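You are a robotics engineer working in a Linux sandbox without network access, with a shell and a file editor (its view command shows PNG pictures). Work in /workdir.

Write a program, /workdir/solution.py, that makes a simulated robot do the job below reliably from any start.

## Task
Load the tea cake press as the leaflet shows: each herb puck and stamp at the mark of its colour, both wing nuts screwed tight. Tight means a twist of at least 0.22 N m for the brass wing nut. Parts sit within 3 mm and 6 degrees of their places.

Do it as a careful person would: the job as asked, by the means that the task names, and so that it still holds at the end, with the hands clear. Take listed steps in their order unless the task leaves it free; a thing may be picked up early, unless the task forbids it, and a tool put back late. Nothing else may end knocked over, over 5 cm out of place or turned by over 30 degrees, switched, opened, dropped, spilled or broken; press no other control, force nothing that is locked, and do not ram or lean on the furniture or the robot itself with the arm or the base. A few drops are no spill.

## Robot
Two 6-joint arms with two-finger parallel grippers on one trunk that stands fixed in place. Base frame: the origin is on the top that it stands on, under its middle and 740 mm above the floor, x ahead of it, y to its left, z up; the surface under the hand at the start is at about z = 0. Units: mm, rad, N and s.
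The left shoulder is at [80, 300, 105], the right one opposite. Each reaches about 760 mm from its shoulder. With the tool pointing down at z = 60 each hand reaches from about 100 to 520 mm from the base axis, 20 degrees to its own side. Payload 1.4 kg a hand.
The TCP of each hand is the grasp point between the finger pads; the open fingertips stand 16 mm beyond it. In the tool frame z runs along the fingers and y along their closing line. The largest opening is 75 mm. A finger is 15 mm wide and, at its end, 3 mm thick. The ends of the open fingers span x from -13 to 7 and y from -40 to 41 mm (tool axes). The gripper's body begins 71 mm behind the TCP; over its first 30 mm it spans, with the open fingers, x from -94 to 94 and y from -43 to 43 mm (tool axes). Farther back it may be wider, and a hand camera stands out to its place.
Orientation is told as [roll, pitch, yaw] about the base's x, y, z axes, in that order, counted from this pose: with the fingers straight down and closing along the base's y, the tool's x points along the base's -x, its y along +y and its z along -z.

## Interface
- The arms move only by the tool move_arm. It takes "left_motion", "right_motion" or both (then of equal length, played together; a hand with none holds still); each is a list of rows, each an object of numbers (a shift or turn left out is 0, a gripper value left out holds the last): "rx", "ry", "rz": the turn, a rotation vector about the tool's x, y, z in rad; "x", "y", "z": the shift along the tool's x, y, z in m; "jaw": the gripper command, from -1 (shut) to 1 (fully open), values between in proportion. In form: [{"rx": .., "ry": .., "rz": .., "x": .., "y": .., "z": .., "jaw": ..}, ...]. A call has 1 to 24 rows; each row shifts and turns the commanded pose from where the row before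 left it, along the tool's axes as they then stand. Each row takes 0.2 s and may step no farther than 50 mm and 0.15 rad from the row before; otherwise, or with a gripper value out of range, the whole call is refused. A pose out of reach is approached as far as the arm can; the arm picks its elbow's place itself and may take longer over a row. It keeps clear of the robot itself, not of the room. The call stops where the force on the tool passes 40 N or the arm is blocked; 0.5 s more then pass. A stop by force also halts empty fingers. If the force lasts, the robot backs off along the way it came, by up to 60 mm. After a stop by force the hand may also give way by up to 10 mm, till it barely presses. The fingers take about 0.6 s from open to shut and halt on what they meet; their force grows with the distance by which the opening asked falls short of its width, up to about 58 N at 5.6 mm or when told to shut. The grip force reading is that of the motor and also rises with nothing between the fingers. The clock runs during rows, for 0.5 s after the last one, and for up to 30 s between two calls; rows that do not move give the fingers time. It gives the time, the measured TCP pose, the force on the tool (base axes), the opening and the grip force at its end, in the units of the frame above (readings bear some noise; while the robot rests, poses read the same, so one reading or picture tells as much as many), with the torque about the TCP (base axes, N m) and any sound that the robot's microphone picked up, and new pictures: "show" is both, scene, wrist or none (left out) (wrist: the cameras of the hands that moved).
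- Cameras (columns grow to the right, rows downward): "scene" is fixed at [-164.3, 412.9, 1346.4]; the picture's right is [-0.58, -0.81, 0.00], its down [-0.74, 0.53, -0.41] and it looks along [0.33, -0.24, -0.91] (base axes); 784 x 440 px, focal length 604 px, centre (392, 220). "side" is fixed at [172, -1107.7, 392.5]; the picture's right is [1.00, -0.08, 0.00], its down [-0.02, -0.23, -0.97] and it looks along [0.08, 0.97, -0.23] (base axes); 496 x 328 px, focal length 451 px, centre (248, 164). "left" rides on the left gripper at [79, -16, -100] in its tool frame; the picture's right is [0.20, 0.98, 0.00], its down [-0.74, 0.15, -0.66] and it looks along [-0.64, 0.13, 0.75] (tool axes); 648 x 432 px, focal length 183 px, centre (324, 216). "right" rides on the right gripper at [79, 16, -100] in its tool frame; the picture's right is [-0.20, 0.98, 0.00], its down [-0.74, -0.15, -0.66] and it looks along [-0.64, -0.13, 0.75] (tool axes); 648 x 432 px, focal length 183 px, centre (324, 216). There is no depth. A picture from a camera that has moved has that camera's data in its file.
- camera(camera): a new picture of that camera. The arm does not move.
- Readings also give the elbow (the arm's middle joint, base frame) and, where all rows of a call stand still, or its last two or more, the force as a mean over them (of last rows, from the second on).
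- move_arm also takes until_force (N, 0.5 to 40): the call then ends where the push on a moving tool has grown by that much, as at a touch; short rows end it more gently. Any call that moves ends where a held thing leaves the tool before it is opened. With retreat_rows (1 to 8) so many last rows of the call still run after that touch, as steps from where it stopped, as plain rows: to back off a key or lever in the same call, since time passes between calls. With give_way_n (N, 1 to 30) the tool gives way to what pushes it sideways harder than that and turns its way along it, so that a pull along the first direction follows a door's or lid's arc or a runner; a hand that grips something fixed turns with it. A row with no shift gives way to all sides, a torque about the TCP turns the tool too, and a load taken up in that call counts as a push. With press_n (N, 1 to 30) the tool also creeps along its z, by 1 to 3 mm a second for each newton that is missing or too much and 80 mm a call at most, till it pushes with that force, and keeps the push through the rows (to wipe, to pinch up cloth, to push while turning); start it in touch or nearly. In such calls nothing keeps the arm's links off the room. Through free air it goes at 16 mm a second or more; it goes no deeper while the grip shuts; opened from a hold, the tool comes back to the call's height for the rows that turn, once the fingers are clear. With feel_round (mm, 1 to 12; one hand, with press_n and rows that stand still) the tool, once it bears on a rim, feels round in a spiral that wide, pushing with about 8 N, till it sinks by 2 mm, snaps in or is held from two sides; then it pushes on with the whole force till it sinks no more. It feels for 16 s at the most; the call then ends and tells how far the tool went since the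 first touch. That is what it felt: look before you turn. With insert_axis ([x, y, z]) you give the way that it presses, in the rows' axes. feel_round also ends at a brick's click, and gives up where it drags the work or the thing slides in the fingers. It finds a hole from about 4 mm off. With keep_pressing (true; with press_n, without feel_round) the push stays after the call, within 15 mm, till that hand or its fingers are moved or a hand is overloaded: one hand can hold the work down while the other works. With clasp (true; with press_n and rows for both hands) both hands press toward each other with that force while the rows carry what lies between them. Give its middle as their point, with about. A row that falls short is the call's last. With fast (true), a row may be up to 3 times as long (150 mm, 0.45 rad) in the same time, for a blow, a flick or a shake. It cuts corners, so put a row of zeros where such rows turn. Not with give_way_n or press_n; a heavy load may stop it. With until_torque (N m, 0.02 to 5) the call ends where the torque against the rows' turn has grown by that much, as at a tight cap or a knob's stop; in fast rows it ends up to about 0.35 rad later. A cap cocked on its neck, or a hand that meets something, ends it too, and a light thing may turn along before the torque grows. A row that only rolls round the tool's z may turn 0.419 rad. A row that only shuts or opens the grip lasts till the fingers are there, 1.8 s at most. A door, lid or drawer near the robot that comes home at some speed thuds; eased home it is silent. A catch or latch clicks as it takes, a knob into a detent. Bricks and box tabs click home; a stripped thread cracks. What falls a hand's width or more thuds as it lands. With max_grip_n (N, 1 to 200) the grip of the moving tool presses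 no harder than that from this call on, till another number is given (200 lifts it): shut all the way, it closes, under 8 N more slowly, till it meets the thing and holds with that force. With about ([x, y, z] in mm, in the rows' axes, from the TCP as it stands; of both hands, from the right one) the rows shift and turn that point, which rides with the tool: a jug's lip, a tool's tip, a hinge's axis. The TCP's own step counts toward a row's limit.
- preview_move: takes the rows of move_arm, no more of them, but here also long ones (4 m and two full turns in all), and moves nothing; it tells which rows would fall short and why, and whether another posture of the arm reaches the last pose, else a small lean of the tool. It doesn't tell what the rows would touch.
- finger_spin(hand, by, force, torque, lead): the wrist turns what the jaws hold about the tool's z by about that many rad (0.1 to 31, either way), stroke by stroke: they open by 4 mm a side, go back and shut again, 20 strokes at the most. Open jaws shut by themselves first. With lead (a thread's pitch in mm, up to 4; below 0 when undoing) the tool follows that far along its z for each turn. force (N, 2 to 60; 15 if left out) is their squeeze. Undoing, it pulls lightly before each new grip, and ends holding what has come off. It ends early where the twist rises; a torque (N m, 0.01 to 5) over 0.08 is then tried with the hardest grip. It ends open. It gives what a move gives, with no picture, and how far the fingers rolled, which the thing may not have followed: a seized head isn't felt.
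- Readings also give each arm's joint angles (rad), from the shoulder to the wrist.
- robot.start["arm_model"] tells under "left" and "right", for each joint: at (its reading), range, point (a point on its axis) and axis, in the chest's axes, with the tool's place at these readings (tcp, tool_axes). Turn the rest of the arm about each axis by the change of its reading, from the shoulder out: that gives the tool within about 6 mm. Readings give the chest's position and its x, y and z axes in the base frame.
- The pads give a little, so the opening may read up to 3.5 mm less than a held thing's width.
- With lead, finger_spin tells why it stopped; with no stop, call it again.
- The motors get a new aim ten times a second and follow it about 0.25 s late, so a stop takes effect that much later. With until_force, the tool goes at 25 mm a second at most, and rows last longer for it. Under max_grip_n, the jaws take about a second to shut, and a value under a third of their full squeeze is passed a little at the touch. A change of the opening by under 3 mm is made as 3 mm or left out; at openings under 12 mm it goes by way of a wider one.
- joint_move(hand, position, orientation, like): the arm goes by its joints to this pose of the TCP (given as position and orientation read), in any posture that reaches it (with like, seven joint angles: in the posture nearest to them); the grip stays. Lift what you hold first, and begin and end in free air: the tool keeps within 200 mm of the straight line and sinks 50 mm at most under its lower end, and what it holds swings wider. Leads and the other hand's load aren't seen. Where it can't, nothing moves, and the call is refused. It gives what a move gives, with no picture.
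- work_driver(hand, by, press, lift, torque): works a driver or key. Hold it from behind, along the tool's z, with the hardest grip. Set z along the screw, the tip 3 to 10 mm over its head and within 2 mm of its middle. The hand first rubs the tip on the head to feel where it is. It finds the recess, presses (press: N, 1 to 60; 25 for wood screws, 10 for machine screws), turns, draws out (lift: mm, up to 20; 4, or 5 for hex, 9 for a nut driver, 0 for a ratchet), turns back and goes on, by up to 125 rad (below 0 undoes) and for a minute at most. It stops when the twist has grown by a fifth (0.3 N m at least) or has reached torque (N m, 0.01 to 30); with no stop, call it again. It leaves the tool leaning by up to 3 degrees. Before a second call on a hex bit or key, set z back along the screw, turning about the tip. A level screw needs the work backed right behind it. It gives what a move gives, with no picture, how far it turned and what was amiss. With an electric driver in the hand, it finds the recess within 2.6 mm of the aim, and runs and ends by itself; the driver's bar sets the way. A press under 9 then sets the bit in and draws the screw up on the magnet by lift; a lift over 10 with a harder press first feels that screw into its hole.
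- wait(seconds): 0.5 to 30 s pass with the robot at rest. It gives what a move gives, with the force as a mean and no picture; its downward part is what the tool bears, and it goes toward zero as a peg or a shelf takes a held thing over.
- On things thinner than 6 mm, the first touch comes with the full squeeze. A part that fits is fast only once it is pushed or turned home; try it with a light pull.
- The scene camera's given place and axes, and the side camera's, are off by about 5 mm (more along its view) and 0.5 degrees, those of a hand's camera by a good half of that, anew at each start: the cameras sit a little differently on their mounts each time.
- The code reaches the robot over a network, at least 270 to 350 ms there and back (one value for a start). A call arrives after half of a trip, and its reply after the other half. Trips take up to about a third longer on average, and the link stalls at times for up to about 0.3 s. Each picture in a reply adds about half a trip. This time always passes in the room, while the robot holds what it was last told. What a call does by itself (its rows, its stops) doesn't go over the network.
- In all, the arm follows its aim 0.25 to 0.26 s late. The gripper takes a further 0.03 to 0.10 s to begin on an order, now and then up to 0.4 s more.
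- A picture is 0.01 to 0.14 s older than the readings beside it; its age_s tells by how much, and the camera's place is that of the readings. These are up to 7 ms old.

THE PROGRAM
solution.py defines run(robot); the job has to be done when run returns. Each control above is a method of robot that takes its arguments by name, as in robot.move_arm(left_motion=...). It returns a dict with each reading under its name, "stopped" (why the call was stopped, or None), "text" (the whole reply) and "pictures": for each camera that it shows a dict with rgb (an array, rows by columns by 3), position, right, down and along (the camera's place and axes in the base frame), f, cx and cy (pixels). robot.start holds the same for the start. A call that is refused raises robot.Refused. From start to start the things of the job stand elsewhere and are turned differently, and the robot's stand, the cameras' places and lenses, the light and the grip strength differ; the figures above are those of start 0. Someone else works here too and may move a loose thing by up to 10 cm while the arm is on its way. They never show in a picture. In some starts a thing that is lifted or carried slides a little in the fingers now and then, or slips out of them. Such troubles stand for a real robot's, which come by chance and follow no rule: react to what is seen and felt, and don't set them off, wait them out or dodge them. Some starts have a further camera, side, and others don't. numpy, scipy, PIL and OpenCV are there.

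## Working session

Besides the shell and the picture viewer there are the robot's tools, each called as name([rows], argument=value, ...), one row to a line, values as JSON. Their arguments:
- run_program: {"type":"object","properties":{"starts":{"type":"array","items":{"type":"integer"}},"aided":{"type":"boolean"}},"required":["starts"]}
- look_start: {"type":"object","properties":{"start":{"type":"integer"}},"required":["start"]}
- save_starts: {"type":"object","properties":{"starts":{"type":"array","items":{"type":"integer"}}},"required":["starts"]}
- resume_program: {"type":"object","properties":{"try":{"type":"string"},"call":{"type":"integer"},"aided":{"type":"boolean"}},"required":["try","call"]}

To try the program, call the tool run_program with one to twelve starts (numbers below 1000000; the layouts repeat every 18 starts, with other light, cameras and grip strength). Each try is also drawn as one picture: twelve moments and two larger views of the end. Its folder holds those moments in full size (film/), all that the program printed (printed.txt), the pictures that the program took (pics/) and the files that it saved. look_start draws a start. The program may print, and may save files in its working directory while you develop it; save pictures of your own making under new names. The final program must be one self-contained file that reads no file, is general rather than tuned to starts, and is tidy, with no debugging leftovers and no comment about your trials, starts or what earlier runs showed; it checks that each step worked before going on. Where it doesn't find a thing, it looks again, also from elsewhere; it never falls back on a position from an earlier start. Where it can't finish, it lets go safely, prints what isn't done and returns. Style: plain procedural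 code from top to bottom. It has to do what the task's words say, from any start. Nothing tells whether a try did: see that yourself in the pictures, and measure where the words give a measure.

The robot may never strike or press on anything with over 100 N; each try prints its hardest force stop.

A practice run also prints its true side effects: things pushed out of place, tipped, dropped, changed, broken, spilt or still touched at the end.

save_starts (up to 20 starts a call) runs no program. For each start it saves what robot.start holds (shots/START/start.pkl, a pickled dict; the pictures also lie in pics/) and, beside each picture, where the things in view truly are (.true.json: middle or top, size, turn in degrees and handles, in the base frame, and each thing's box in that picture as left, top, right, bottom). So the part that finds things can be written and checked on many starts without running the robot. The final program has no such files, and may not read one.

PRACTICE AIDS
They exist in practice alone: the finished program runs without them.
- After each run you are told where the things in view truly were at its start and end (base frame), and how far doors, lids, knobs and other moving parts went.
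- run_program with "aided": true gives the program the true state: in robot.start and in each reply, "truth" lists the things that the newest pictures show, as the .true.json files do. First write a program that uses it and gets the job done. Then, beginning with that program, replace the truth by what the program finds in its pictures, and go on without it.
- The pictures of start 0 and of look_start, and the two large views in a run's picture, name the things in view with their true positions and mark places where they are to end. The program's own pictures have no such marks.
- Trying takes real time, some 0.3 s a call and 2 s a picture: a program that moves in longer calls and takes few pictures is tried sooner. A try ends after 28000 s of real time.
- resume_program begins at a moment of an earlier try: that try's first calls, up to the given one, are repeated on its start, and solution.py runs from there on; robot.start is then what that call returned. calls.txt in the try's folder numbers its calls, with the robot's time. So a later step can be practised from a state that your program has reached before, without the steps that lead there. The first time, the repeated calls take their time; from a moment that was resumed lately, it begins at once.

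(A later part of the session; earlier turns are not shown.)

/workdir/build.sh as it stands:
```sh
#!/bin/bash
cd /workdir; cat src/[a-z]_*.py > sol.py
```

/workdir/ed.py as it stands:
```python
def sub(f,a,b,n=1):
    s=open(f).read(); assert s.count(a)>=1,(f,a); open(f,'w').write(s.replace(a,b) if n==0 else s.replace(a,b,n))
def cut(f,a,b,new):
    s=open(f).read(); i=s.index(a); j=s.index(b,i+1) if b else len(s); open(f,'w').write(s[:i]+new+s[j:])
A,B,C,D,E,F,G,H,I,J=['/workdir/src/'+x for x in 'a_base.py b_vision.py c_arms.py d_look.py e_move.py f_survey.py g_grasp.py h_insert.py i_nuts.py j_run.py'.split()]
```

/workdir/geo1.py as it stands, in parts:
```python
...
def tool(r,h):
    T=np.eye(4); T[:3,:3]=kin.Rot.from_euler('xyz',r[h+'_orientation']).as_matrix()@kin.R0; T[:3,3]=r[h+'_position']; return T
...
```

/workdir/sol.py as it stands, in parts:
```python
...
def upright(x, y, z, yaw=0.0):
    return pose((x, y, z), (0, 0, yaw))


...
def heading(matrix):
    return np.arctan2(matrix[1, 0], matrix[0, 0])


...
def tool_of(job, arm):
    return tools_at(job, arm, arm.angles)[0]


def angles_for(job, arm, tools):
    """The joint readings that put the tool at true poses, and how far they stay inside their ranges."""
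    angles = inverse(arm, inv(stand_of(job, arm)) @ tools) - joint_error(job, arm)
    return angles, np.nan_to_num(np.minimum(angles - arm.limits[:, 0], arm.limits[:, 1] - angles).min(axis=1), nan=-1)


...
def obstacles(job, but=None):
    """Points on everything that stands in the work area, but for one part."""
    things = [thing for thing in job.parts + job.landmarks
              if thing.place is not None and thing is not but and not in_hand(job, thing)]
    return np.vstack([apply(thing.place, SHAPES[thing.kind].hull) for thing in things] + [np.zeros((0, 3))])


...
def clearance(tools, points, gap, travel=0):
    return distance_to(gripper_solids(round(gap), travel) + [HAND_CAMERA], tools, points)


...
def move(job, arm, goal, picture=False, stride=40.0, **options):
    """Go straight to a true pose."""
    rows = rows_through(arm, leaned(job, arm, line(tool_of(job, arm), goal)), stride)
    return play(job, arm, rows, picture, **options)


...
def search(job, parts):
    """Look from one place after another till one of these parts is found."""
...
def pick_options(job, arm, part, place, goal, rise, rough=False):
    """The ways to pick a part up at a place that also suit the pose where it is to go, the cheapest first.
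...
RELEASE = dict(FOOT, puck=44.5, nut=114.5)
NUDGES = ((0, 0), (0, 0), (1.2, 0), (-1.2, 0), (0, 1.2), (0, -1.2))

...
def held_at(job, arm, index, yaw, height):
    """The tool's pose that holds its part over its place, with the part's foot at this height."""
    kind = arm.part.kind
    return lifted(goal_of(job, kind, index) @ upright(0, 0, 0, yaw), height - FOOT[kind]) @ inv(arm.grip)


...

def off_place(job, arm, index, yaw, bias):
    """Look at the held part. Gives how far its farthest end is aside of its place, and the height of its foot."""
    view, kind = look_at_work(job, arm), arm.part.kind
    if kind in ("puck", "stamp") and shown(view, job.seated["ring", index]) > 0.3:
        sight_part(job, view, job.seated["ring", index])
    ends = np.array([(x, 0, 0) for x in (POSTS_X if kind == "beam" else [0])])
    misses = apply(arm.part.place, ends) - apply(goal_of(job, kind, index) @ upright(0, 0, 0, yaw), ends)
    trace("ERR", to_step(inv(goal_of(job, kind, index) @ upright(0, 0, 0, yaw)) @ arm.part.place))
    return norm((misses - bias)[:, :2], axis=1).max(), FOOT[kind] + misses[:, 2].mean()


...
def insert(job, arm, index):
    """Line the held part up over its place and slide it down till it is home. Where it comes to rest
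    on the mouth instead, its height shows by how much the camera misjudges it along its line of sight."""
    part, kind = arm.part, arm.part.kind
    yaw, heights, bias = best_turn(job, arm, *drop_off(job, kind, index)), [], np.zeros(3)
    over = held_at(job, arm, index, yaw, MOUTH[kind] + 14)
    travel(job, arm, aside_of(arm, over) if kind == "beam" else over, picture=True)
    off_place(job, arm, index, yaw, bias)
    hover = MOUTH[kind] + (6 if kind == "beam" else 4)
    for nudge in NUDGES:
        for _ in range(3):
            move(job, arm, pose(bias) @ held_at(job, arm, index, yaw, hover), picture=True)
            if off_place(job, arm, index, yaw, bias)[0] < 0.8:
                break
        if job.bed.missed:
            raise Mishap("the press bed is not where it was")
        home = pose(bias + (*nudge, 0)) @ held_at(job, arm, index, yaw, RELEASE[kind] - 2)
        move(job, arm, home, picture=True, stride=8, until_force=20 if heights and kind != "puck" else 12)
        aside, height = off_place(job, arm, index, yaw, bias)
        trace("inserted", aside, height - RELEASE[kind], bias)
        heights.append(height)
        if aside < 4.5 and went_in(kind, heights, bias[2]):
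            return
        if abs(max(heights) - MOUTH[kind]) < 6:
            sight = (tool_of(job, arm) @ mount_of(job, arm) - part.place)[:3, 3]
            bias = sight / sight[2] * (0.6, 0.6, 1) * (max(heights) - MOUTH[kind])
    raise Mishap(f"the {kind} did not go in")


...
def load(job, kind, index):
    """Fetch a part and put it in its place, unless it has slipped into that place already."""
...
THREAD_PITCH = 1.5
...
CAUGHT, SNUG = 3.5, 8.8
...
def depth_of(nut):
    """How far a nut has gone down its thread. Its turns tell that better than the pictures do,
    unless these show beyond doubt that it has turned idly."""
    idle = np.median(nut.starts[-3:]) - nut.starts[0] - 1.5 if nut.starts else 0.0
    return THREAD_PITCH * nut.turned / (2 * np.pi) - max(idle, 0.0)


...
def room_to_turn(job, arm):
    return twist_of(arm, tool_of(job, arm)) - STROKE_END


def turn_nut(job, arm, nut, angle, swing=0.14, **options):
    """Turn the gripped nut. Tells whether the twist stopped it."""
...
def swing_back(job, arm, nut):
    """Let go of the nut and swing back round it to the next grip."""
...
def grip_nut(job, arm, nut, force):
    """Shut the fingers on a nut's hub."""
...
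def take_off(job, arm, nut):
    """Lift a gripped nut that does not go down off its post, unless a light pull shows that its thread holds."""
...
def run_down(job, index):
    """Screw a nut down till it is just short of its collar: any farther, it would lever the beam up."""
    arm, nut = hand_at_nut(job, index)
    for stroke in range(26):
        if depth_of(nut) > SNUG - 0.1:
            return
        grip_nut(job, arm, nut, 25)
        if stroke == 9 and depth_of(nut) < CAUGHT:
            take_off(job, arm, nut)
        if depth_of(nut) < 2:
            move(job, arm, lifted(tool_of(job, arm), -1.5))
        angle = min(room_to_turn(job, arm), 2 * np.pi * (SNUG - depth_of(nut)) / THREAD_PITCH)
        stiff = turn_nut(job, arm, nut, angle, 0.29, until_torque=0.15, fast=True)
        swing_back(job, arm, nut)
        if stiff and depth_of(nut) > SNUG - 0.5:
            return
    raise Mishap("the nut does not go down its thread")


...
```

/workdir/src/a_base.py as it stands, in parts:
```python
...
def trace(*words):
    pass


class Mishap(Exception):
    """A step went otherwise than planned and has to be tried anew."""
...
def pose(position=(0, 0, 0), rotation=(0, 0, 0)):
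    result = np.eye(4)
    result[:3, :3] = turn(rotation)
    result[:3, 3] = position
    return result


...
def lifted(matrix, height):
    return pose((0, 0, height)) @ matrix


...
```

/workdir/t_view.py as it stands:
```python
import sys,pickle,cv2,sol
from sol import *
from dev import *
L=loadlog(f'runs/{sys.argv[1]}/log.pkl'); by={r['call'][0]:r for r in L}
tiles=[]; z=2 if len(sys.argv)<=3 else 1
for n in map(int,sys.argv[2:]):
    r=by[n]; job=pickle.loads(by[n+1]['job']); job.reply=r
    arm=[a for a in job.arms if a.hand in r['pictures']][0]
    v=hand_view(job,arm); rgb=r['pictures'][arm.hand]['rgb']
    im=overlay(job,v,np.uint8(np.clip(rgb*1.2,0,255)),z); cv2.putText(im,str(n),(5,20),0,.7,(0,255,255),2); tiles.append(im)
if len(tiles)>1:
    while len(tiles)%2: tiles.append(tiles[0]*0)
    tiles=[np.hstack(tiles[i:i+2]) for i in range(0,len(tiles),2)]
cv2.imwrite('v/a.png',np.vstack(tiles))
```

```bash
cd /workdir && cat > t_idle.py <<'P'
import sys,glob,re,numpy as np
out=[]
for f in sorted(sum([glob.glob(f'runs/{g}/trace.txt') for g in sys.argv[1:]],[])):
    S={0:{},1:{}}
    for l in open(f):
        m=re.match(r'(\d+) nut ([\d.]+) \[.*?\] \[(\S+) (\S+) (\S+)\] (\S+)',l)
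        if m:
            x,y,z,t=map(float,m.groups()[2:]); 
            if t<12: S[int(x>0)][m.group(1)]=z+.75*t
    for i in(0,1):
        s=np.array(list(S[i].values()))
        if len(s)<8: continue
        a=max(np.median(s[k-3:k])-s[0] for k in range(3,len(s)+1)); b=max(np.median(s[k-3:k])-np.median(s[:3]) for k in range(3,len(s)+1)); c=max(np.median(s[k-3:k]) for k in range(3,len(s)+1))
        out.append((a,b,c))
        if a>1.2: print(f[5:17],i,s.round(1))
o=np.array(out); print(len(o)); print(np.percentile(o,[0,10,50,90,100],axis=0).round(2))
P
python t_idle.py '02[5-7]*' '03[34]*'; grep -E "^(1[4-9][0-9]) " runs/034_start201/trace.txt | awk '/STEP placing collar 1/{f=1} /MISHAP/{print; exit} f' | grep -v "landmark\| part " | cut -c1-150
```

```text
025_start48/ 0 [114.4 114.6 114.6 114.3 114.3 114.  114.3 115.5 116.1 115.8 115.8 115.9
 115.7 115.3 115.2]
025_start53/ 1 [114.6 114.9 114.4 115.4 115.6 116.  116.1 116.  115.7 116.2 115.8 115.9
 115.9 115.7]
025_start57/ 0 [115.3 115.2 115.3 115.9 115.8 116.2 116.3 116.  116.1 116.6 116.5 116.7
 116.6 116.5]
025_start57/ 1 [113.2 112.3 112.1 111.9 111.7 111.3 111.4 112.4 113.3 114.1 114.4 113.9
 114.5 114.7]
033_start132 1 [114.5 115.6 115.8 116.  115.7 115.8 115.5 115.7 115.7 115.4 115.7 115.5
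 115.2 114.9]
034_start207 1 [114.8 115.5 116.  116.  116.  116.1 116.  116.1 115.8 115.2 115.3 115.
 115. ]
034_start209 0 [114.7 116.3 116.6 116.3 116.4 116.2 116.2 116.  116.  116.2 116.2 116.2
 115.3 115.8 115.1 114.9 114.8 115.1 115.2]
034_start210 0 [113.9 116.1 116.3 116.2 116.2 115.9 115.9 116.  115.8 116.6 116.2 116.3
 116.2]
034_start210 1 [113.2 113.9 113.3 113.4 113.4 113.6 113.6 113.4 113.4 113.6 113.8 113.8
 114.4 113.6 114.2 113.7 113.2 113.7 114.  114.2 114.4 114.9 114.9 114.4
 114.4 114.5 114.4 115.1 114.5 113.9 114.5 114.7 114.7 113.9]
64
[[-1.0500e+00  0.0000e+00  1.1401e+02]
 [-6.0000e-02  0.0000e+00  1.1462e+02]
 [ 4.4000e-01  2.6000e-01  1.1541e+02]
 [ 1.3200e+00  1.0400e+00  1.1615e+02]
 [ 2.4200e+00  2.1400e+00  1.1698e+02]]
143 STEP placing collar 1 309.20
143 plans 6.80
144 > move_arm left 19  [277.2 -205.4 61.9] F [0.4 -1.0 1.0] Mz 0.00 gap 39.60 0.00 
145 > move_arm left 2  [279.5 -210.8 45.2] F [-2.4 1.9 -0.2] Mz -0.03 gap 39.60 0.10 
146 > move_arm left 2  [279.6 -209.4 28.0] F [0.3 0.5 2.9] Mz -0.04 gap 39.60 0.10 
147 > move_arm left 1 {'max_grip_n': 50} [279.8 -209.5 28.2] F [2.4 -4.0 2.1] Mz -0.01 gap 20.40 45.50 
147 gripped collar 20.40 [0.3 -1.4 -0.5 | 0.2 0.1 -0.2]
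148 > move_arm left 2  [280.7 -210.0 47.5] F [-4.1 6.9 -1.0] Mz 0.00 gap 20.40 46.20 
150 > move_arm left 23  [179.9 150.7 150.7] F [0.9 -1.0 0.7] Mz 0.00 gap 20.40 45.90 
150 held collar 0.66 1.00 0.56 [0.2 0.2 1.0 | -0.0 0.4 0.1]
150 ERR [2.0 -1.0 41.1 | -0.6 0.4 -0.3]
151 > move_arm left 2  [177.9 149.7 138.6] F [1.8 1.0 0.6] Mz -0.03 gap 20.40 45.40 
151 held collar 0.64 1.00 0.56 [0.3 0.2 0.9 | 0.0 0.5 0.1]
151 ERR [1.6 0.5 28.8 | -0.1 0.1 0.3]
152 > move_arm left 2  [178.4 147.8 139.4] F [-0.5 0.7 -0.2] Mz 0.02 gap 20.40 45.60 
152 held collar 0.71 1.00 0.56 [0.2 0.2 1.0 | -0.1 0.7 0.0]
152 ERR [-0.1 -0.0 29.9 | -0.1 0.4 -0.2]
153 > move_arm left 5 {'until_force': 12} [178.1 147.1 133.5] F [-0.8 2.3 1.1] Mz 0.02 gap 20.40 46.00 stopped in row 3 (left hand): the force on the 
153 held collar 0.73 1.00 0.56 [0.2 0.2 1.1 | -0.0 0.5 0.1]
153 ERR [-0.5 -0.1 24.0 | -0.1 0.5 -0.3]
153 inserted 0.46 24.04 [0.0 0.0 0.0]
154 > move_arm left 2  [177.8 147.5 137.0] F [-0.2 0.9 -0.5] Mz -0.03 gap 20.40 45.50 
154 held collar 0.69 1.00 0.56 [0.2 0.2 1.1 | -0.0 0.7 0.0]
154 ERR [0.2 0.2 27.6 | -0.1 -0.4 0.2]
155 > move_arm left 5 {'until_force': 20} [177.8 147.4 131.7] F [-0.7 3.4 3.3] Mz -0.01 gap 20.40 46.00 stopped in row 3 (left hand): the force on the
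155 held collar 0.76 1.00 0.56 [0.5 0.2 0.8 | -0.1 0.3 0.0]
155 ERR [0.3 0.0 23.4 | -0.2 -0.1 0.4]
155 inserted 0.14 23.38 [-0.1 0.3 -2.0]
156 > move_arm left 2  [178.3 147.9 135.9] F [0.6 -1.0 1.0] Mz 0.01 gap 20.40 45.80 
156 held collar 0.73 1.00 0.56 [0.5 0.2 0.7 | -0.1 0.6 0.0]
156 ERR [0.6 0.4 26.1 | 0.3 -0.1 -0.2]
157 > move_arm left 5 {'until_force': 20} [177.7 147.3 132.4] F [-0.6 3.4 3.8] Mz 0.00 gap 20.40 45.30 stopped in row 3 (left hand): the force on the 
157 held collar 0.75 1.00 0.56 [0.5 0.2 0.8 | -0.1 0.4 0.0]
157 ERR [0.4 0.5 23.2 | 0.2 -0.1 0.1]
157 inserted 0.35 23.15 [-0.1 0.3 -2.0]
158 > move_arm left 2  [177.3 147.5 136.1] F [0.5 0.5 -0.3] Mz 0.00 gap 20.40 46.30 
158 held collar 0.74 1.00 0.56 [0.5 0.2 0.6 | -0.1 0.6 0.0]
158 ERR [0.7 0.9 26.4 | -0.2 -0.0 -0.0]
159 > move_arm left 2  [178.0 147.6 138.0] F [0.6 -1.5 1.1] Mz 0.05 gap 20.40 45.60 
159 held collar 0.75 1.00 0.56 [0.5 0.2 0.7 | -0.1 0.5 0.0]
159 ERR [0.5 0.2 28.4 | -0.1 -0.1 -0.1]
160 > move_arm left 7 {'until_force': 20} [177.3 147.2 132.6] F [-1.1 3.7 3.4] Mz 0.01 gap 20.40 45.80 stopped in row 4 (left hand): the force on the 
160 held collar 0.74 1.00 0.56 [0.5 0.2 0.7 | -0.1 0.5 0.0]
160 ERR [0.2 0.7 23.4 | -0.3 0.1 0.0]
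160 inserted 0.61 23.43 [-0.1 0.3 -2.0]
161 > move_arm left 2  [179.2 147.6 136.5] F [-0.3 -0.1 0.0] Mz 0.01 gap 20.40 46.30 
161 held collar 0.75 1.00 0.56 [0.5 0.2 0.7 | -0.1 0.6 0.0]
161 ERR [0.4 -0.3 27.0 | 0.3 0.2 -0.2]
162 > move_arm left 5 {'until_force': 20} [177.6 147.2 132.3] F [-0.9 3.1 3.5] Mz -0.01 gap 20.40 45.70 stopped in row 3 (left hand): the force on the
162 held collar 0.76 1.00 0.56 [0.6 0.3 0.6 | -0.1 0.5 -0.0]
162 ERR [0.5 0.5 23.1 | 0.3 0.3 0.1]
162 inserted 0.40 23.13 [-0.1 0.3 -2.0]
163 > move_arm left 2  [179.3 147.2 136.0] F [0.8 -0.3 0.5] Mz -0.02 gap 20.40 45.70 
163 held collar 0.81 1.00 0.56 [0.6 0.2 0.7 | -0.0 0.3 0.0]
163 ERR [0.6 -0.9 26.5 | -0.0 -0.3 0.0]
164 > move_arm left 2  [178.2 146.5 137.1] F [0.8 1.1 0.2] Mz -0.01 gap 20.40 45.90 
164 held collar 0.78 1.00 0.56 [0.6 0.3 0.6 | -0.1 0.5 -0.0]
164 ERR [-0.3 0.0 27.4 | -0.2 0.0 -0.1]
165 > move_arm left 5 {'until_force': 20} [177.6 146.4 132.2] F [-0.7 4.7 3.5] Mz -0.04 gap 20.40 45.70 stopped in row 3 (left hand): the force on the
165 held collar 0.76 1.00 0.56 [0.6 0.2 0.7 | -0.1 0.3 -0.0]
165 ERR [-0.6 0.0 23.9 | -0.3 0.3 0.2]
165 inserted 0.89 23.89 [-0.1 0.3 -2.0]
165 MISHAP the collar did not go in
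```

```bash
cd /workdir && grep -E "^(15[0-3]|17[0-9]|18[0-4]) " runs/034_start201/trace.txt | grep "landmark bed\|ERR\|held\|inserted\|until" | cut -c1-150; python t_crop.py 034_start201:150 034_start201:152 034_start201:153 034_start201:157 034_start201:150:n 034_start201:152:n 034_start201:153:n 034_start201:157:n
```

```text
150 landmark bed 0.75 0.58 6.96 [-0.2 -1.3 0.3 | 0.0 0.2 0.2]
150 held collar 0.66 1.00 0.56 [0.2 0.2 1.0 | -0.0 0.4 0.1]
150 ERR [2.0 -1.0 41.1 | -0.6 0.4 -0.3]
151 landmark bed 0.74 0.59 6.04 [-0.6 -0.9 0.1 | 0.1 0.0 -0.2]
151 held collar 0.64 1.00 0.56 [0.3 0.2 0.9 | 0.0 0.5 0.1]
151 ERR [1.6 0.5 28.8 | -0.1 0.1 0.3]
152 landmark bed 0.79 0.58 10.77 [0.2 -0.2 -0.1 | 0.2 -0.1 0.0]
152 held collar 0.71 1.00 0.56 [0.2 0.2 1.0 | -0.1 0.7 0.0]
152 ERR [-0.1 -0.0 29.9 | -0.1 0.4 -0.2]
153 > move_arm left 5 {'until_force': 12} [178.1 147.1 133.5] F [-0.8 2.3 1.1] Mz 0.02 gap 20.40 46.00 stopped in row 3 (left hand): the force on the 
153 landmark bed 0.78 0.58 13.08 [-0.3 -0.4 0.1 | 0.2 -0.0 0.1]
153 held collar 0.73 1.00 0.56 [0.2 0.2 1.1 | -0.0 0.5 0.1]
153 ERR [-0.5 -0.1 24.0 | -0.1 0.5 -0.3]
153 inserted 0.46 24.04 [0.0 0.0 0.0]
173 landmark bed 0.69 0.29 16.21 [0.9 -0.2 -1.5 | 0.2 -0.1 0.1]
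174 landmark bed 0.64 0.29 5.31 [0.2 -0.2 -0.4 | 0.0 0.1 -0.1]
179 landmark bed 0.76 0.41 15.19 [1.2 -2.1 -1.6 | -0.5 -0.3 -0.2]
179 held collar 0.35 0.64 0.59 [-0.2 -0.0 0.6 | 0.0 -0.2 0.0]
179 ERR [-1.7 -2.4 42.6 | 0.1 0.6 0.6]
180 landmark bed 0.73 0.41 6.12 [0.6 0.2 -0.4 | -0.2 -0.1 0.2]
180 held collar 0.33 0.64 0.59 [-0.1 -0.0 0.6 | 0.0 -0.2 0.0]
180 ERR [0.7 -0.8 30.2 | -0.0 0.0 -0.2]
181 landmark bed 0.76 0.41 2.72 [-0.1 -0.6 -0.2 | -0.2 -0.0 -0.0]
181 held collar 0.31 0.64 0.59 [-0.2 -0.0 0.6 | 0.0 -0.2 0.0]
181 ERR [-0.1 0.5 29.4 | 0.0 0.2 -0.3]
182 > move_arm left 5 {'until_force': 12} [181.7 149.8 110.3] F [0.9 0.7 3.3] Mz 0.02 gap 20.40 46.50 
182 landmark bed 0.70 0.42 11.48 [-0.1 -1.3 -0.8 | -0.3 -0.1 -0.3]
182 held collar 0.00 0.91 0.00 [0.0 0.0 0.0 | 0.0 0.0 0.0]
182 ERR [-0.6 -0.2 0.5 | 0.2 0.0 0.4]
182 inserted 0.65 0.48 [0.0 0.0 0.0]
184 landmark bed 0.75 0.42 3.35 [0.4 0.0 -0.8 | -0.1 -0.0 0.1]
```

View /workdir/v/a.png

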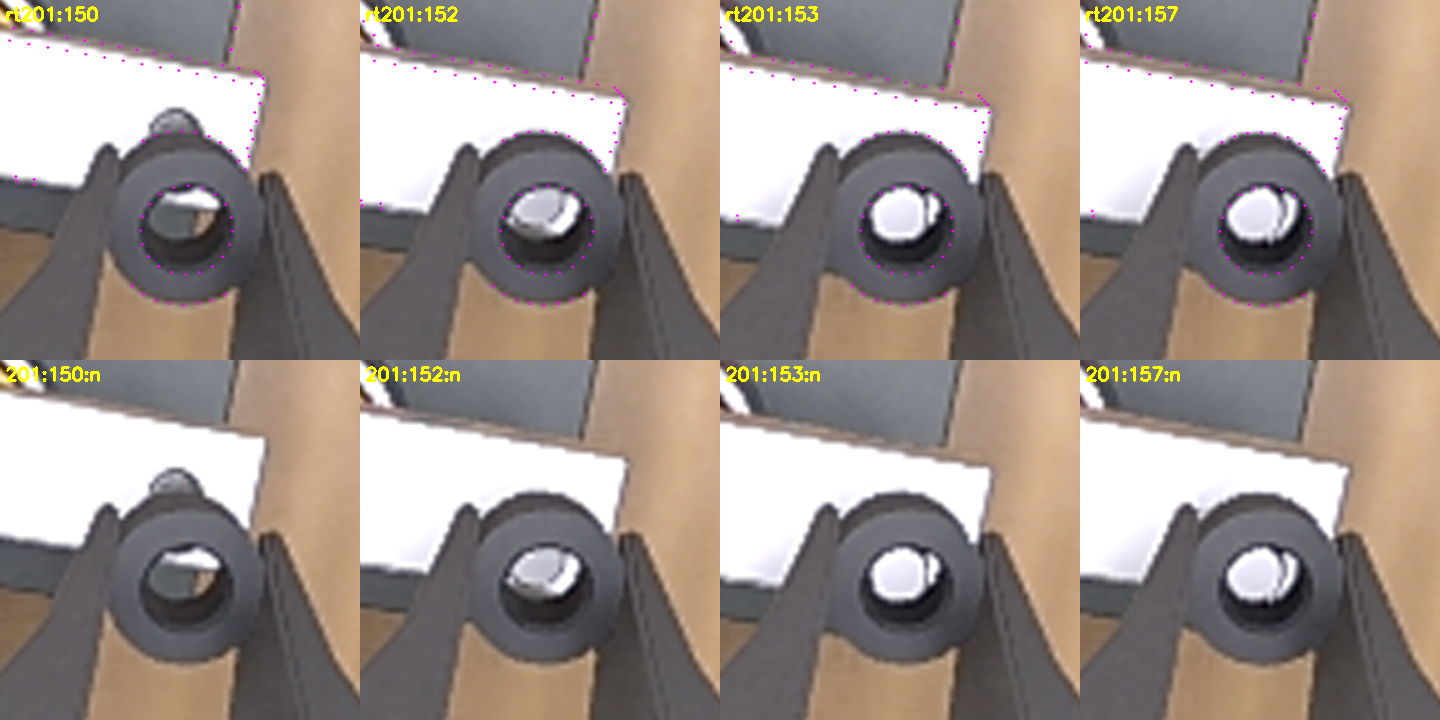

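```bash
cd /workdir && python - <<'P'
from ed import *
sub(H,'NUDGES = ((0, 0), (0, 0), (1.2, 0), (-1.2, 0), (0, 1.2), (0, -1.2))','NUDGES = ((0, 0), (0, 0), (1.4, 0), (0, 1.4), (-1.4, 0), (0, -1.4), (0, 0))')
sub(H,'''    for nudge in NUDGES:
        for _ in range(3):
            move(job, arm, pose(bias) @ held_at(job, arm, index, yaw, hover), picture=True)
            if off_place(job, arm, index, yaw, bias)[0] < 0.8:
''','''    for nudge in NUDGES:
        offset = bias + (*nudge, 0)
        for _ in range(3):
            move(job, arm, pose(offset) @ held_at(job, arm, index, yaw, hover), picture=True)
            if off_place(job, arm, index, yaw, offset)[0] < 0.8:
''')
sub(H,'home = pose(bias + (*nudge, 0)) @ held_at','home = pose(offset) @ held_at')
sub(H,'''def off_place(job, arm, index, yaw, bias):
    """Look at the held part. Gives how far its farthest end is aside of its place, and the height of its foot."""''','''def off_place(job, arm, index, yaw, offset):
    """Look at the held part. Gives how far its farthest end is aside of its place plus an offset,
    and the height of its foot."""''')
sub(H,'norm((misses - bias)[:, :2]','norm((misses - offset)[:, :2]')
sub(I,'''    idle = np.median(nut.starts[-3:]) - nut.starts[0] - 1.5 if nut.starts else 0.0
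''','''    idle = np.median(nut.starts[-3:]) - np.median(nut.starts[:3]) - 2.2 if nut.starts else 0.0
''')
cut(I,'''    for stroke in range(26):''','''    raise Mishap("the nut does not go down''','''    stiff_strokes = 0
    for stroke in range(26):
        if depth_of(nut) > SNUG - 0.1 - 0.5 * min(stiff_strokes, 5):
            return
        grip_nut(job, arm, nut, 25)
        if stroke == 10 and depth_of(nut) < CAUGHT + 1:
            take_off(job, arm, nut)
        if depth_of(nut) < 2:
            move(job, arm, lifted(tool_of(job, arm), -1.5))
        angle = min(room_to_turn(job, arm), 2 * np.pi * (SNUG - depth_of(nut)) / THREAD_PITCH)
        stiff = turn_nut(job, arm, nut, angle, 0.29, until_torque=0.15, fast=True)
        stiff_strokes = stiff_strokes + 1 if stiff else 0
        swing_back(job, arm, nut)
''')
P
./build.sh; awk '/STEP screwing on nut 2/{f=1} /inserted/{if(f)exit} f' runs/034_start209/trace.txt | grep -v "landmark" | cut -c1-170 | head -60
```

```text
267 STEP screwing on nut 2 588.10
268 > move_arm left 18  [188.1 464.3 168.5] F [-0.6 -1.5 -1.4] Mz 0.01 gap 59.50 0.00 
269 > move_arm right 23  [187.7 -60.9 174.4] F [-1.5 -1.7 -1.8] Mz 0.00 gap 74.60 0.10 
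270 > move_arm left 4  [201.8 439.4 171.4] F [0.4 1.2 0.3] Mz 0.00 gap 74.50 0.10 
271 > move_arm right 9  [200.0 -191.2 172.0] F [1.3 0.9 0.8] Mz -0.02 gap 74.60 0.00 
271 candidate nut None 0.57 1.00 1.00 [145.4 -268.9 -1.7] True True
271 plans inf
331 relay [218.0 -60.0 8.0] 18.23
332 > move_arm right 10  [144.7 -269.1 66.4] F [0.4 -0.4 0.4] Mz 0.00 gap 38.60 0.00 
332 part nut None 0.56 1.00 1.00 [0.1 0.1 0.5 | -0.9 -0.4 -0.9]
333 > move_arm right 2  [145.8 -267.1 44.4] F [0.8 0.2 1.3] Mz 0.02 gap 38.60 0.00 
333 part nut None 0.44 1.00 1.00 [-0.1 0.0 0.2 | -0.4 -0.3 -0.3]
334 > move_arm right 2  [146.3 -267.5 27.0] F [-0.1 1.3 1.9] Mz 0.00 gap 38.60 0.10 
335 > move_arm right 1  [146.3 -267.1 27.3] F [0.2 -0.5 -0.9] Mz -0.02 gap 38.60 0.00 
336 > move_arm right 1 {'max_grip_n': 58} [146.7 -266.4 27.2] F [1.1 1.5 0.6] Mz 0.12 gap 25.60 58.40 
336 gripped nut 25.60 [-0.5 1.5 1.0 | -0.2 0.1 0.3]
337 > move_arm right 1  [146.7 -266.3 27.2] F [-0.7 -0.4 -1.4] Mz -0.02 gap 38.60 0.10 
337 MISHAP the fingers missed the nut
338 > move_arm right 2  [146.0 -267.6 88.5] F [0.8 0.3 -1.6] Mz -0.04 gap 38.60 0.10 
339 > move_arm right 9  [213.1 -213.0 171.5] F [0.0 0.1 -1.9] Mz 0.00 gap 74.60 0.10 
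339 candidate nut None 0.54 1.00 1.00 [144.1 -270.3 -1.3] True True
339 candidate nut tilted by 180 degrees None 0.37 0.97 1.00 [146.6 -265.6 0.4] False False
339 plans inf
407 relay [218.0 -60.0 8.0] 20.86
408 > move_arm right 10  [145.4 -272.8 65.1] F [-0.2 -0.1 -0.7] Mz 0.02 gap 30.10 0.00 
408 part nut None 0.59 1.00 0.87 [0.2 -0.4 0.1 | -0.4 -0.5 -1.7]
408 form {'nut tilted by 90 degrees': np.float64(0.26), 'nut tilted by 140 degrees': np.float64(0.27), 'nut tilted by 180 degrees': np.float64(0.45)}
409 > move_arm right 2  [144.2 -271.0 43.8] F [0.1 0.5 1.9] Mz 0.04 gap 30.10 0.00 
409 part nut None 0.45 1.00 0.90 [-0.3 -0.2 -0.1 | 0.0 -0.5 -0.6]
409 form {'nut tilted by 90 degrees': np.float64(0.22), 'nut tilted by 140 degrees': np.float64(0.18), 'nut tilted by 180 degrees': np.float64(0.34)}
410 > move_arm right 2  [144.9 -270.1 28.3] F [0.0 -1.1 5.1] Mz -0.05 gap 30.00 0.00 
411 > move_arm right 1  [144.7 -270.6 28.2] F [1.0 0.2 6.6] Mz 0.01 gap 30.10 0.00 
412 > move_arm right 1 {'max_grip_n': 58} [144.4 -269.7 28.1] F [0.4 1.5 4.8] Mz 0.02 gap 18.60 58.10 
412 gripped nut 18.60 [1.2 1.4 0.0 | -0.8 0.8 0.6]
413 > move_arm right 2  [145.8 -270.7 46.3] F [0.6 -0.3 -1.9] Mz 0.01 gap 18.60 57.90 
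414 > move_arm right 19  [218.5 -55.8 49.2] F [0.8 -0.5 0.3] Mz 0.02 gap 18.60 57.80 
414 held nut 0.65 1.00 0.72 [-2.1 -0.2 0.0 | 0.0 0.1 -2.1]
415 > move_arm right 3 {'until_force': 12} [218.1 -55.9 38.5] F [1.8 0.1 4.3] Mz -0.02 gap 18.50 58.30 
416 > move_arm right 1  [218.6 -56.1 38.9] F [0.4 -0.3 0.2] Mz 0.00 gap 32.50 0.10 
417 > move_arm right 2  [217.6 -57.2 65.5] F [0.1 0.1 -0.2] Mz 0.02 gap 32.50 0.00 
418 > move_arm right 21  [190.4 -464.2 172.9] F [0.8 -1.5 0.0] Mz 0.02 gap 32.50 0.00 
419 > move_arm left 24  [216.7 -62.1 103.5] F [0.3 -0.2 0.6] Mz 0.00 gap 38.50 0.10 
420 > move_arm left 2  [215.8 -60.9 78.8] F [1.7 -1.3 0.7] Mz 0.00 gap 38.50 0.10 
420 part nut None 0.62 1.00 1.00 [0.7 0.7 -0.0 | 0.8 -1.1 0.4]
420 form {'nut tilted by 90 degrees': np.float64(0.12), 'nut tilted by 140 degrees': np.float64(0.29), 'nut tilted by 180 degrees': np.float64(0.52)}
421 > move_arm left 2  [215.7 -62.4 56.1] F [1.0 -1.6 0.5] Mz -0.01 gap 38.50 0.00 
421 part nut None 0.62 1.00 1.00 [-0.1 0.1 0.1 | -0.0 0.2 0.0]
421 form {'nut tilted by 90 degrees': np.float64(0.2), 'nut tilted by 140 degrees': np.float64(0.29), 'nut tilted by 180 degrees': np.float64(0.51)}
422 > move_arm left 2  [215.3 -62.9 31.2] F [0.4 0.1 0.7] Mz -0.05 gap 38.50 0.10 
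423 > move_arm left 1 {'max_grip_n': 58} [215.2 -62.8 30.5] F [0.5 -0.3 2.0] Mz 0.04 gap 18.60 57.70 
423 gripped nut 18.60 [0.3 0.1 0.3 | 0.1 0.0 -0.2]
424 > move_arm left 2  [215.6 -61.8 48.5] F [0.4 0.1 -0.9] Mz 0.07 gap 18.60 58.10 
426 > move_arm left 21  [66.1 109.6 154.3] F [0.6 -1.5 0.1] Mz 0.02 gap 18.60 57.80 
426 held nut 0.49 0.81 0.67 [-0.7 -0.1 0.3 | -0.2 -0.2 -1.4]
426 slid nut 0.49 [-1.0 -0.1 0.7 | -0.2 -0.1 -1.5]
426 ERR [-1.8 -0.9 25.3 | -0.0 0.4 -1.3]
427 > move_arm left 2  [66.8 107.4 146.6] F [0.0 -2.5 0.5] Mz -0.04 gap 18.60 58.00 
427 held nut 0.49 0.88 0.66 [-0.3 -0.1 -0.1 | -0.1 0.4 -1.0]
427 slid nut 0.48 [-0.7 -0.1 0.3 | -0.2 0.6 -1.3]
427 ERR [0.4 -0.8 17.3 | 0.1 0.6 -0.3]
```

```bash
cd /workdir && cat > t_opt.py <<'P'
import pickle,sol,sys,re
from sol import *
L=pickle.load(open('runs/034_start209/log.pkl','rb')); by={r['call'][0]:r for r in L}
job=pickle.loads(by[272]['job']); job.reply=by[271]; arm=job.arms[1]
nut=[p for p in job.parts if p.role=='nut' and not p.seated][0]; print(nut.place[:3,3],np.degrees(heading(nut.place)))
O=pick_options(job,arm,nut,nut.place,upright(218,-60,8),25,rough=True); seen=set(); n=272
for o in O:
    if o.way in seen: continue
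    seen.add(o.way)
    if n>331: break
    t=by[n]['text']; n+=1
    m=re.search(r'\(row (\d+): (.*?); short by ([\d.]+) mm',t)
    T=o.tool[None]; a,room=angles_for(job,arm,T)
    print('%.1f'%o.cost,'pitch %.2f yaw %.0f'%(o.way[0],np.degrees(o.way[1])),'gap',o.gap,'z %.0f'%o.tool[2,3],'zdir',o.tool[:2,2].round(2),'clr %.1f'%clearance(T,obstacles(job,nut),o.gap,o.gap-21)[0],'room %.2f'%room[0],a[0].round(2),m.groups()[0::2] if m else 'OK')
P
python t_opt.py; python t_view.py 034_start209 271 332
```

```text
[ 145.35013449 -268.91053021   -1.67934085] 34.488117646911014
4.6 pitch 0.00 yaw 230 gap 39.0 z 18 zdir [0. 0.] clr 4.8 room 0.31 [-0.13 -0.81  2.72  1.22  1.57  1.51] ('5', '28.0')
4.7 pitch 0.12 yaw 230 gap 39.0 z 18 zdir [0.01 0.12] clr 5.1 room 0.31 [-0.38 -0.76  2.74  1.2   1.46  1.26] ('5', '28.0')
5.3 pitch 0.00 yaw 220 gap 39.0 z 18 zdir [0. 0.] clr 2.7 room 0.28 [-0.13 -0.85  2.73  1.26  1.57  1.69] ('6', '28.0')
5.3 pitch 0.12 yaw 220 gap 39.0 z 18 zdir [0.03 0.12] clr 3.0 room 0.29 [-0.41 -0.84  2.76  1.24  1.46  1.4 ] ('5', '25.0')
5.4 pitch -0.12 yaw 230 gap 39.0 z 18 zdir [-0.01 -0.12] clr 4.3 room 0.29 [ 0.13 -0.78  2.7   1.25  1.68  1.77] ('5', '23.0')
5.6 pitch 0.24 yaw 230 gap 39.0 z 18 zdir [0.02 0.24] clr 5.3 room 0.31 [-0.59 -0.66  2.75  1.17  1.37  1.04] ('5', '23.0')
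6.1 pitch 0.24 yaw 220 gap 39.0 z 18 zdir [0.06 0.23] clr 3.2 room 0.28 [-0.67 -0.76  2.78  1.22  1.36  1.14] ('6', '26.0')
6.3 pitch 0.12 yaw 210 gap 30.0 z 18 zdir [0.05 0.11] clr 1.7 room 0.24 [-0.43 -0.92  2.77  1.29  1.45  1.56] ('6', '18.0')
6.8 pitch -0.12 yaw 220 gap 39.0 z 18 zdir [-0.03 -0.12] clr 2.2 room 0.10 [ 0.15 -0.8   2.71  1.28  1.68  1.96] ('5', '27.0')
6.9 pitch 0.00 yaw 210 gap 30.0 z 18 zdir [0. 0.] clr 1.3 room 0.17 [-0.1  -0.9   2.74  1.3   1.57  1.89] ('4', '24.0')
7.1 pitch 0.24 yaw 210 gap 30.0 z 18 zdir [0.1  0.21] clr 1.9 room 0.26 [-0.74 -0.86  2.8   1.28  1.35  1.24] ('4', '16.0')
7.1 pitch 0.36 yaw 230 gap 39.0 z 17 zdir [0.03 0.35] clr 5.3 room 0.30 [-0.76 -0.52  2.75  1.14  1.3   0.85] ('4', '22.0')
7.5 pitch 0.36 yaw 220 gap 39.0 z 17 zdir [0.09 0.34] clr 3.3 room 0.27 [-0.87 -0.62  2.79  1.19  1.29  0.92] ('5', '16.0')
7.8 pitch 0.00 yaw 50 gap 39.0 z 22 zdir [0. 0.] clr 2.1 room 0.41 [ 0.72 -0.6   2.64  1.1   1.56 -0.78] ('4', '17.0')
7.9 pitch -0.12 yaw 50 gap 39.0 z 22 zdir [0.01 0.12] clr 2.8 room 0.39 [ 0.58 -0.72  2.67  1.12  1.47 -0.92] ('4', '23.0')
8.0 pitch -0.24 yaw 50 gap 39.0 z 22 zdir [0.02 0.24] clr 3.4 room 0.37 [ 0.39 -0.81  2.69  1.15  1.35 -1.1 ] ('5', '14.0')
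8.1 pitch -0.12 yaw 40 gap 30.0 z 22 zdir [0.03 0.12] clr 2.1 room 0.39 [ 0.55 -0.71  2.66  1.09  1.48 -0.77] ('4', '16.0')
8.2 pitch -0.24 yaw 40 gap 39.0 z 22 zdir [0.06 0.23] clr 1.9 room 0.36 [ 0.39 -0.82  2.69  1.12  1.37 -0.92] ('4', '19.0')
8.2 pitch 0.00 yaw 40 gap 30.0 z 22 zdir [0. 0.] clr 1.5 room 0.43 [ 0.67 -0.58  2.63  1.08  1.56 -0.65] ('5', '11.0')
8.3 pitch -0.36 yaw 50 gap 39.0 z 22 zdir [0.03 0.35] clr 3.7 room 0.34 [ 0.15 -0.84  2.7   1.19  1.22 -1.33] ('5', '25.0')
8.4 pitch -0.36 yaw 40 gap 39.0 z 22 zdir [0.09 0.34] clr 2.2 room 0.34 [ 0.17 -0.89  2.71  1.16  1.24 -1.13] ('6', '29.0')
9.0 pitch 0.12 yaw 50 gap 30.0 z 22 zdir [-0.01 -0.12] clr 1.5 room 0.45 [ 0.83 -0.47  2.61  1.09  1.63 -0.67] ('4', '15.0')
9.2 pitch 0.12 yaw 40 gap 39.0 z 27 zdir [-0.03 -0.12] clr 3.4 room 0.43 [ 0.76 -0.44  2.58  1.1   1.62 -0.56] ('5', '24.0')
9.5 pitch 0.00 yaw 30 gap 30.0 z 27 zdir [0. 0.] clr 2.0 room 0.45 [ 0.62 -0.56  2.6   1.09  1.56 -0.53] ('4', '4.0')
9.8 pitch 0.24 yaw 40 gap 39.0 z 27 zdir [-0.06 -0.23] clr 2.9 room 0.42 [ 0.83 -0.3   2.54  1.11  1.67 -0.49] ('4', '4.0')
9.9 pitch -0.12 yaw 30 gap 30.0 z 27 zdir [0.05 0.11] clr 2.0 room 0.41 [ 0.52 -0.7   2.64  1.1   1.49 -0.62] ('4', '5.0')
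9.9 pitch 0.12 yaw 30 gap 30.0 z 27 zdir [-0.05 -0.11] clr 1.9 room 0.44 [ 0.69 -0.41  2.56  1.1   1.61 -0.46] ('5', '26.0')
9.9 pitch 0.24 yaw 50 gap 39.0 z 27 zdir [-0.02 -0.24] clr 3.9 room 0.42 [ 0.91 -0.34  2.56  1.12  1.69 -0.58] ('4', '13.0')
10.3 pitch -0.24 yaw 30 gap 30.0 z 27 zdir [0.1  0.21] clr 1.9 room 0.38 [ 0.39 -0.83  2.68  1.12  1.4  -0.75] ('4', '17.0')
10.5 pitch 0.24 yaw 30 gap 30.0 z 27 zdir [-0.1  -0.21] clr 1.6 room 0.43 [ 0.74 -0.27  2.51  1.11  1.65 -0.4 ] ('5', '30.0')
10.6 pitch 0.36 yaw 40 gap 39.0 z 26 zdir [-0.09 -0.34] clr 2.3 room 0.41 [ 0.88 -0.16  2.49  1.13  1.71 -0.43] ('4', '5.0')
10.7 pitch -0.36 yaw 30 gap 30.0 z 26 zdir [0.15 0.32] clr 2.0 room 0.35 [ 0.19 -0.94  2.7   1.16  1.28 -0.93] ('4', '7.0')
10.8 pitch 0.36 yaw 50 gap 39.0 z 26 zdir [-0.03 -0.35] clr 3.1 room 0.41 [ 0.97 -0.2   2.52  1.13  1.73 -0.5 ] ('5', '23.0')
11.6 pitch 0.36 yaw 210 gap 30.0 z 26 zdir [0.15 0.32] clr 2.0 room 0.24 [-0.99 -0.75  2.79  1.29  1.28  0.97] ('5', '17.0')
11.8 pitch -0.36 yaw 10 gap 30.0 z 26 zdir [0.25 0.25] clr 0.9 room 0.33 [ 0.27 -1.01  2.72  1.11  1.39 -0.5 ] ('4', '7.0')
12.0 pitch -0.36 yaw 20 gap 39.0 z 26 zdir [0.2  0.29] clr 0.9 room 0.34 [ 0.22 -0.98  2.71  1.13  1.33 -0.72] ('5', '8.0')
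12.1 pitch 0.36 yaw 30 gap 30.0 z 26 zdir [-0.15 -0.32] clr 1.2 room 0.40 [ 0.78 -0.12  2.47  1.13  1.68 -0.35] ('5', '20.0')
12.4 pitch -0.24 yaw 10 gap 30.0 z 27 zdir [0.17 0.17] clr 0.7 room 0.37 [ 0.39 -0.85  2.68  1.08  1.47 -0.4 ] ('4', '5.0')
12.8 pitch -0.24 yaw 20 gap 39.0 z 27 zdir [0.14 0.19] clr 0.6 room 0.37 [ 0.39 -0.84  2.68  1.1   1.44 -0.58] ('5', '24.0')
13.0 pitch -0.12 yaw 20 gap 30.0 z 27 zdir [0.07 0.1 ] clr 0.5 room 0.41 [ 0.49 -0.69  2.64  1.08  1.51 -0.48] ('4', '12.0')
13.2 pitch 0.00 yaw 20 gap 30.0 z 27 zdir [0. 0.] clr 0.4 room 0.46 [ 0.57 -0.54  2.6   1.08  1.56 -0.41] ('6', '16.0')
13.8 pitch -0.12 yaw 10 gap 30.0 z 27 zdir [0.09 0.08] clr 0.2 room 0.42 [ 0.46 -0.69  2.64  1.07  1.53 -0.34] ('6', '26.0')
14.0 pitch 0.36 yaw 200 gap 39.0 z 26 zdir [0.2  0.29] clr 0.9 room 0.16 [-1.14 -0.86  2.81  1.37  1.27  1.  ] ('5', '29.0')
14.0 pitch -0.24 yaw 0 gap 30.0 z 27 zdir [0.2  0.13] clr 0.1 room 0.37 [ 0.38 -0.86  2.68  1.08  1.51 -0.24] ('7', '13.0')
14.1 pitch -0.36 yaw 0 gap 30.0 z 26 zdir [0.29 0.2 ] clr 0.1 room 0.33 [ 0.32 -1.03  2.73  1.1   1.46 -0.29] ('4', '19.0')
14.2 pitch 0.00 yaw 0 gap 39.0 z 27 zdir [0. 0.] clr -0.4 room 0.47 [ 0.46 -0.52  2.59  1.07  1.56 -0.17] ('5', '32.0')
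14.2 pitch 0.12 yaw 20 gap 30.0 z 27 zdir [-0.07 -0.1 ] clr 0.2 room 0.45 [ 0.62 -0.39  2.55  1.09  1.6  -0.36] ('5', '18.0')
14.2 pitch -0.12 yaw 0 gap 30.0 z 27 zdir [0.1  0.07] clr -0.1 room 0.42 [ 0.43 -0.68  2.64  1.07  1.54 -0.2 ] ('5', '12.0')
14.6 pitch 0.00 yaw 10 gap 30.0 z 27 zdir [0. 0.] clr -0.2 room 0.46 [ 0.51 -0.53  2.59  1.07  1.56 -0.29] ('4', '4.0')
14.7 pitch 0.12 yaw 10 gap 30.0 z 27 zdir [-0.09 -0.08] clr -0.1 room 0.45 [ 0.55 -0.37  2.54  1.09  1.59 -0.25] ('6', '19.0')
14.7 pitch 0.00 yaw 350 gap 39.0 z 27 zdir [0. 0.] clr -0.4 room 0.47 [ 0.4  -0.51  2.59  1.07  1.56 -0.06] ('5', '5.0')
14.8 pitch 0.24 yaw 200 gap 39.0 z 27 zdir [0.14 0.19] clr 0.6 room 0.15 [-0.81 -0.98  2.78  1.38  1.34  1.35] ('5', '27.0')
15.1 pitch 0.12 yaw 200 gap 30.0 z 27 zdir [0.07 0.1 ] clr 0.5 room 0.16 [-0.4  -1.01  2.75  1.38  1.46  1.76] ('5', '16.0')
15.2 pitch 0.24 yaw 10 gap 30.0 z 27 zdir [-0.17 -0.17] clr -0.1 room 0.43 [ 0.58 -0.22  2.49  1.11  1.61 -0.22] ('7', '7.0')
15.2 pitch 0.00 yaw 340 gap 39.0 z 27 zdir [0. 0.] clr -0.4 room 0.47 [ 0.34 -0.51  2.59  1.07  1.56  0.06] ('6', '10.0')
15.4 pitch 0.24 yaw 20 gap 30.0 z 27 zdir [-0.14 -0.19] clr 0.0 room 0.43 [ 0.66 -0.24  2.5   1.11  1.63 -0.31] ('4', '26.0')
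15.6 pitch 0.12 yaw 0 gap 39.0 z 27 zdir [-0.1  -0.07] clr -0.7 room 0.45 [ 0.48 -0.36  2.53  1.08  1.58 -0.15] ('7', '25.0')
15.7 pitch -0.12 yaw 350 gap 30.0 z 27 zdir [0.11 0.05] clr -0.4 room 0.42 [ 0.39 -0.68  2.64  1.06  1.56 -0.06] ('6', '20.0')
15.8 pitch 0.00 yaw 330 gap 39.0 z 27 zdir [0. 0.] clr -0.4 room 0.47 [ 0.28 -0.52  2.59  1.07  1.56  0.18] ('7', '31.0')
16.0 pitch 0.36 yaw 10 gap 30.0 z 26 zdir [-0.25 -0.25] clr -0.2 room 0.40 [ 0.6  -0.08  2.43  1.14  1.63 -0.2 ] OK
```

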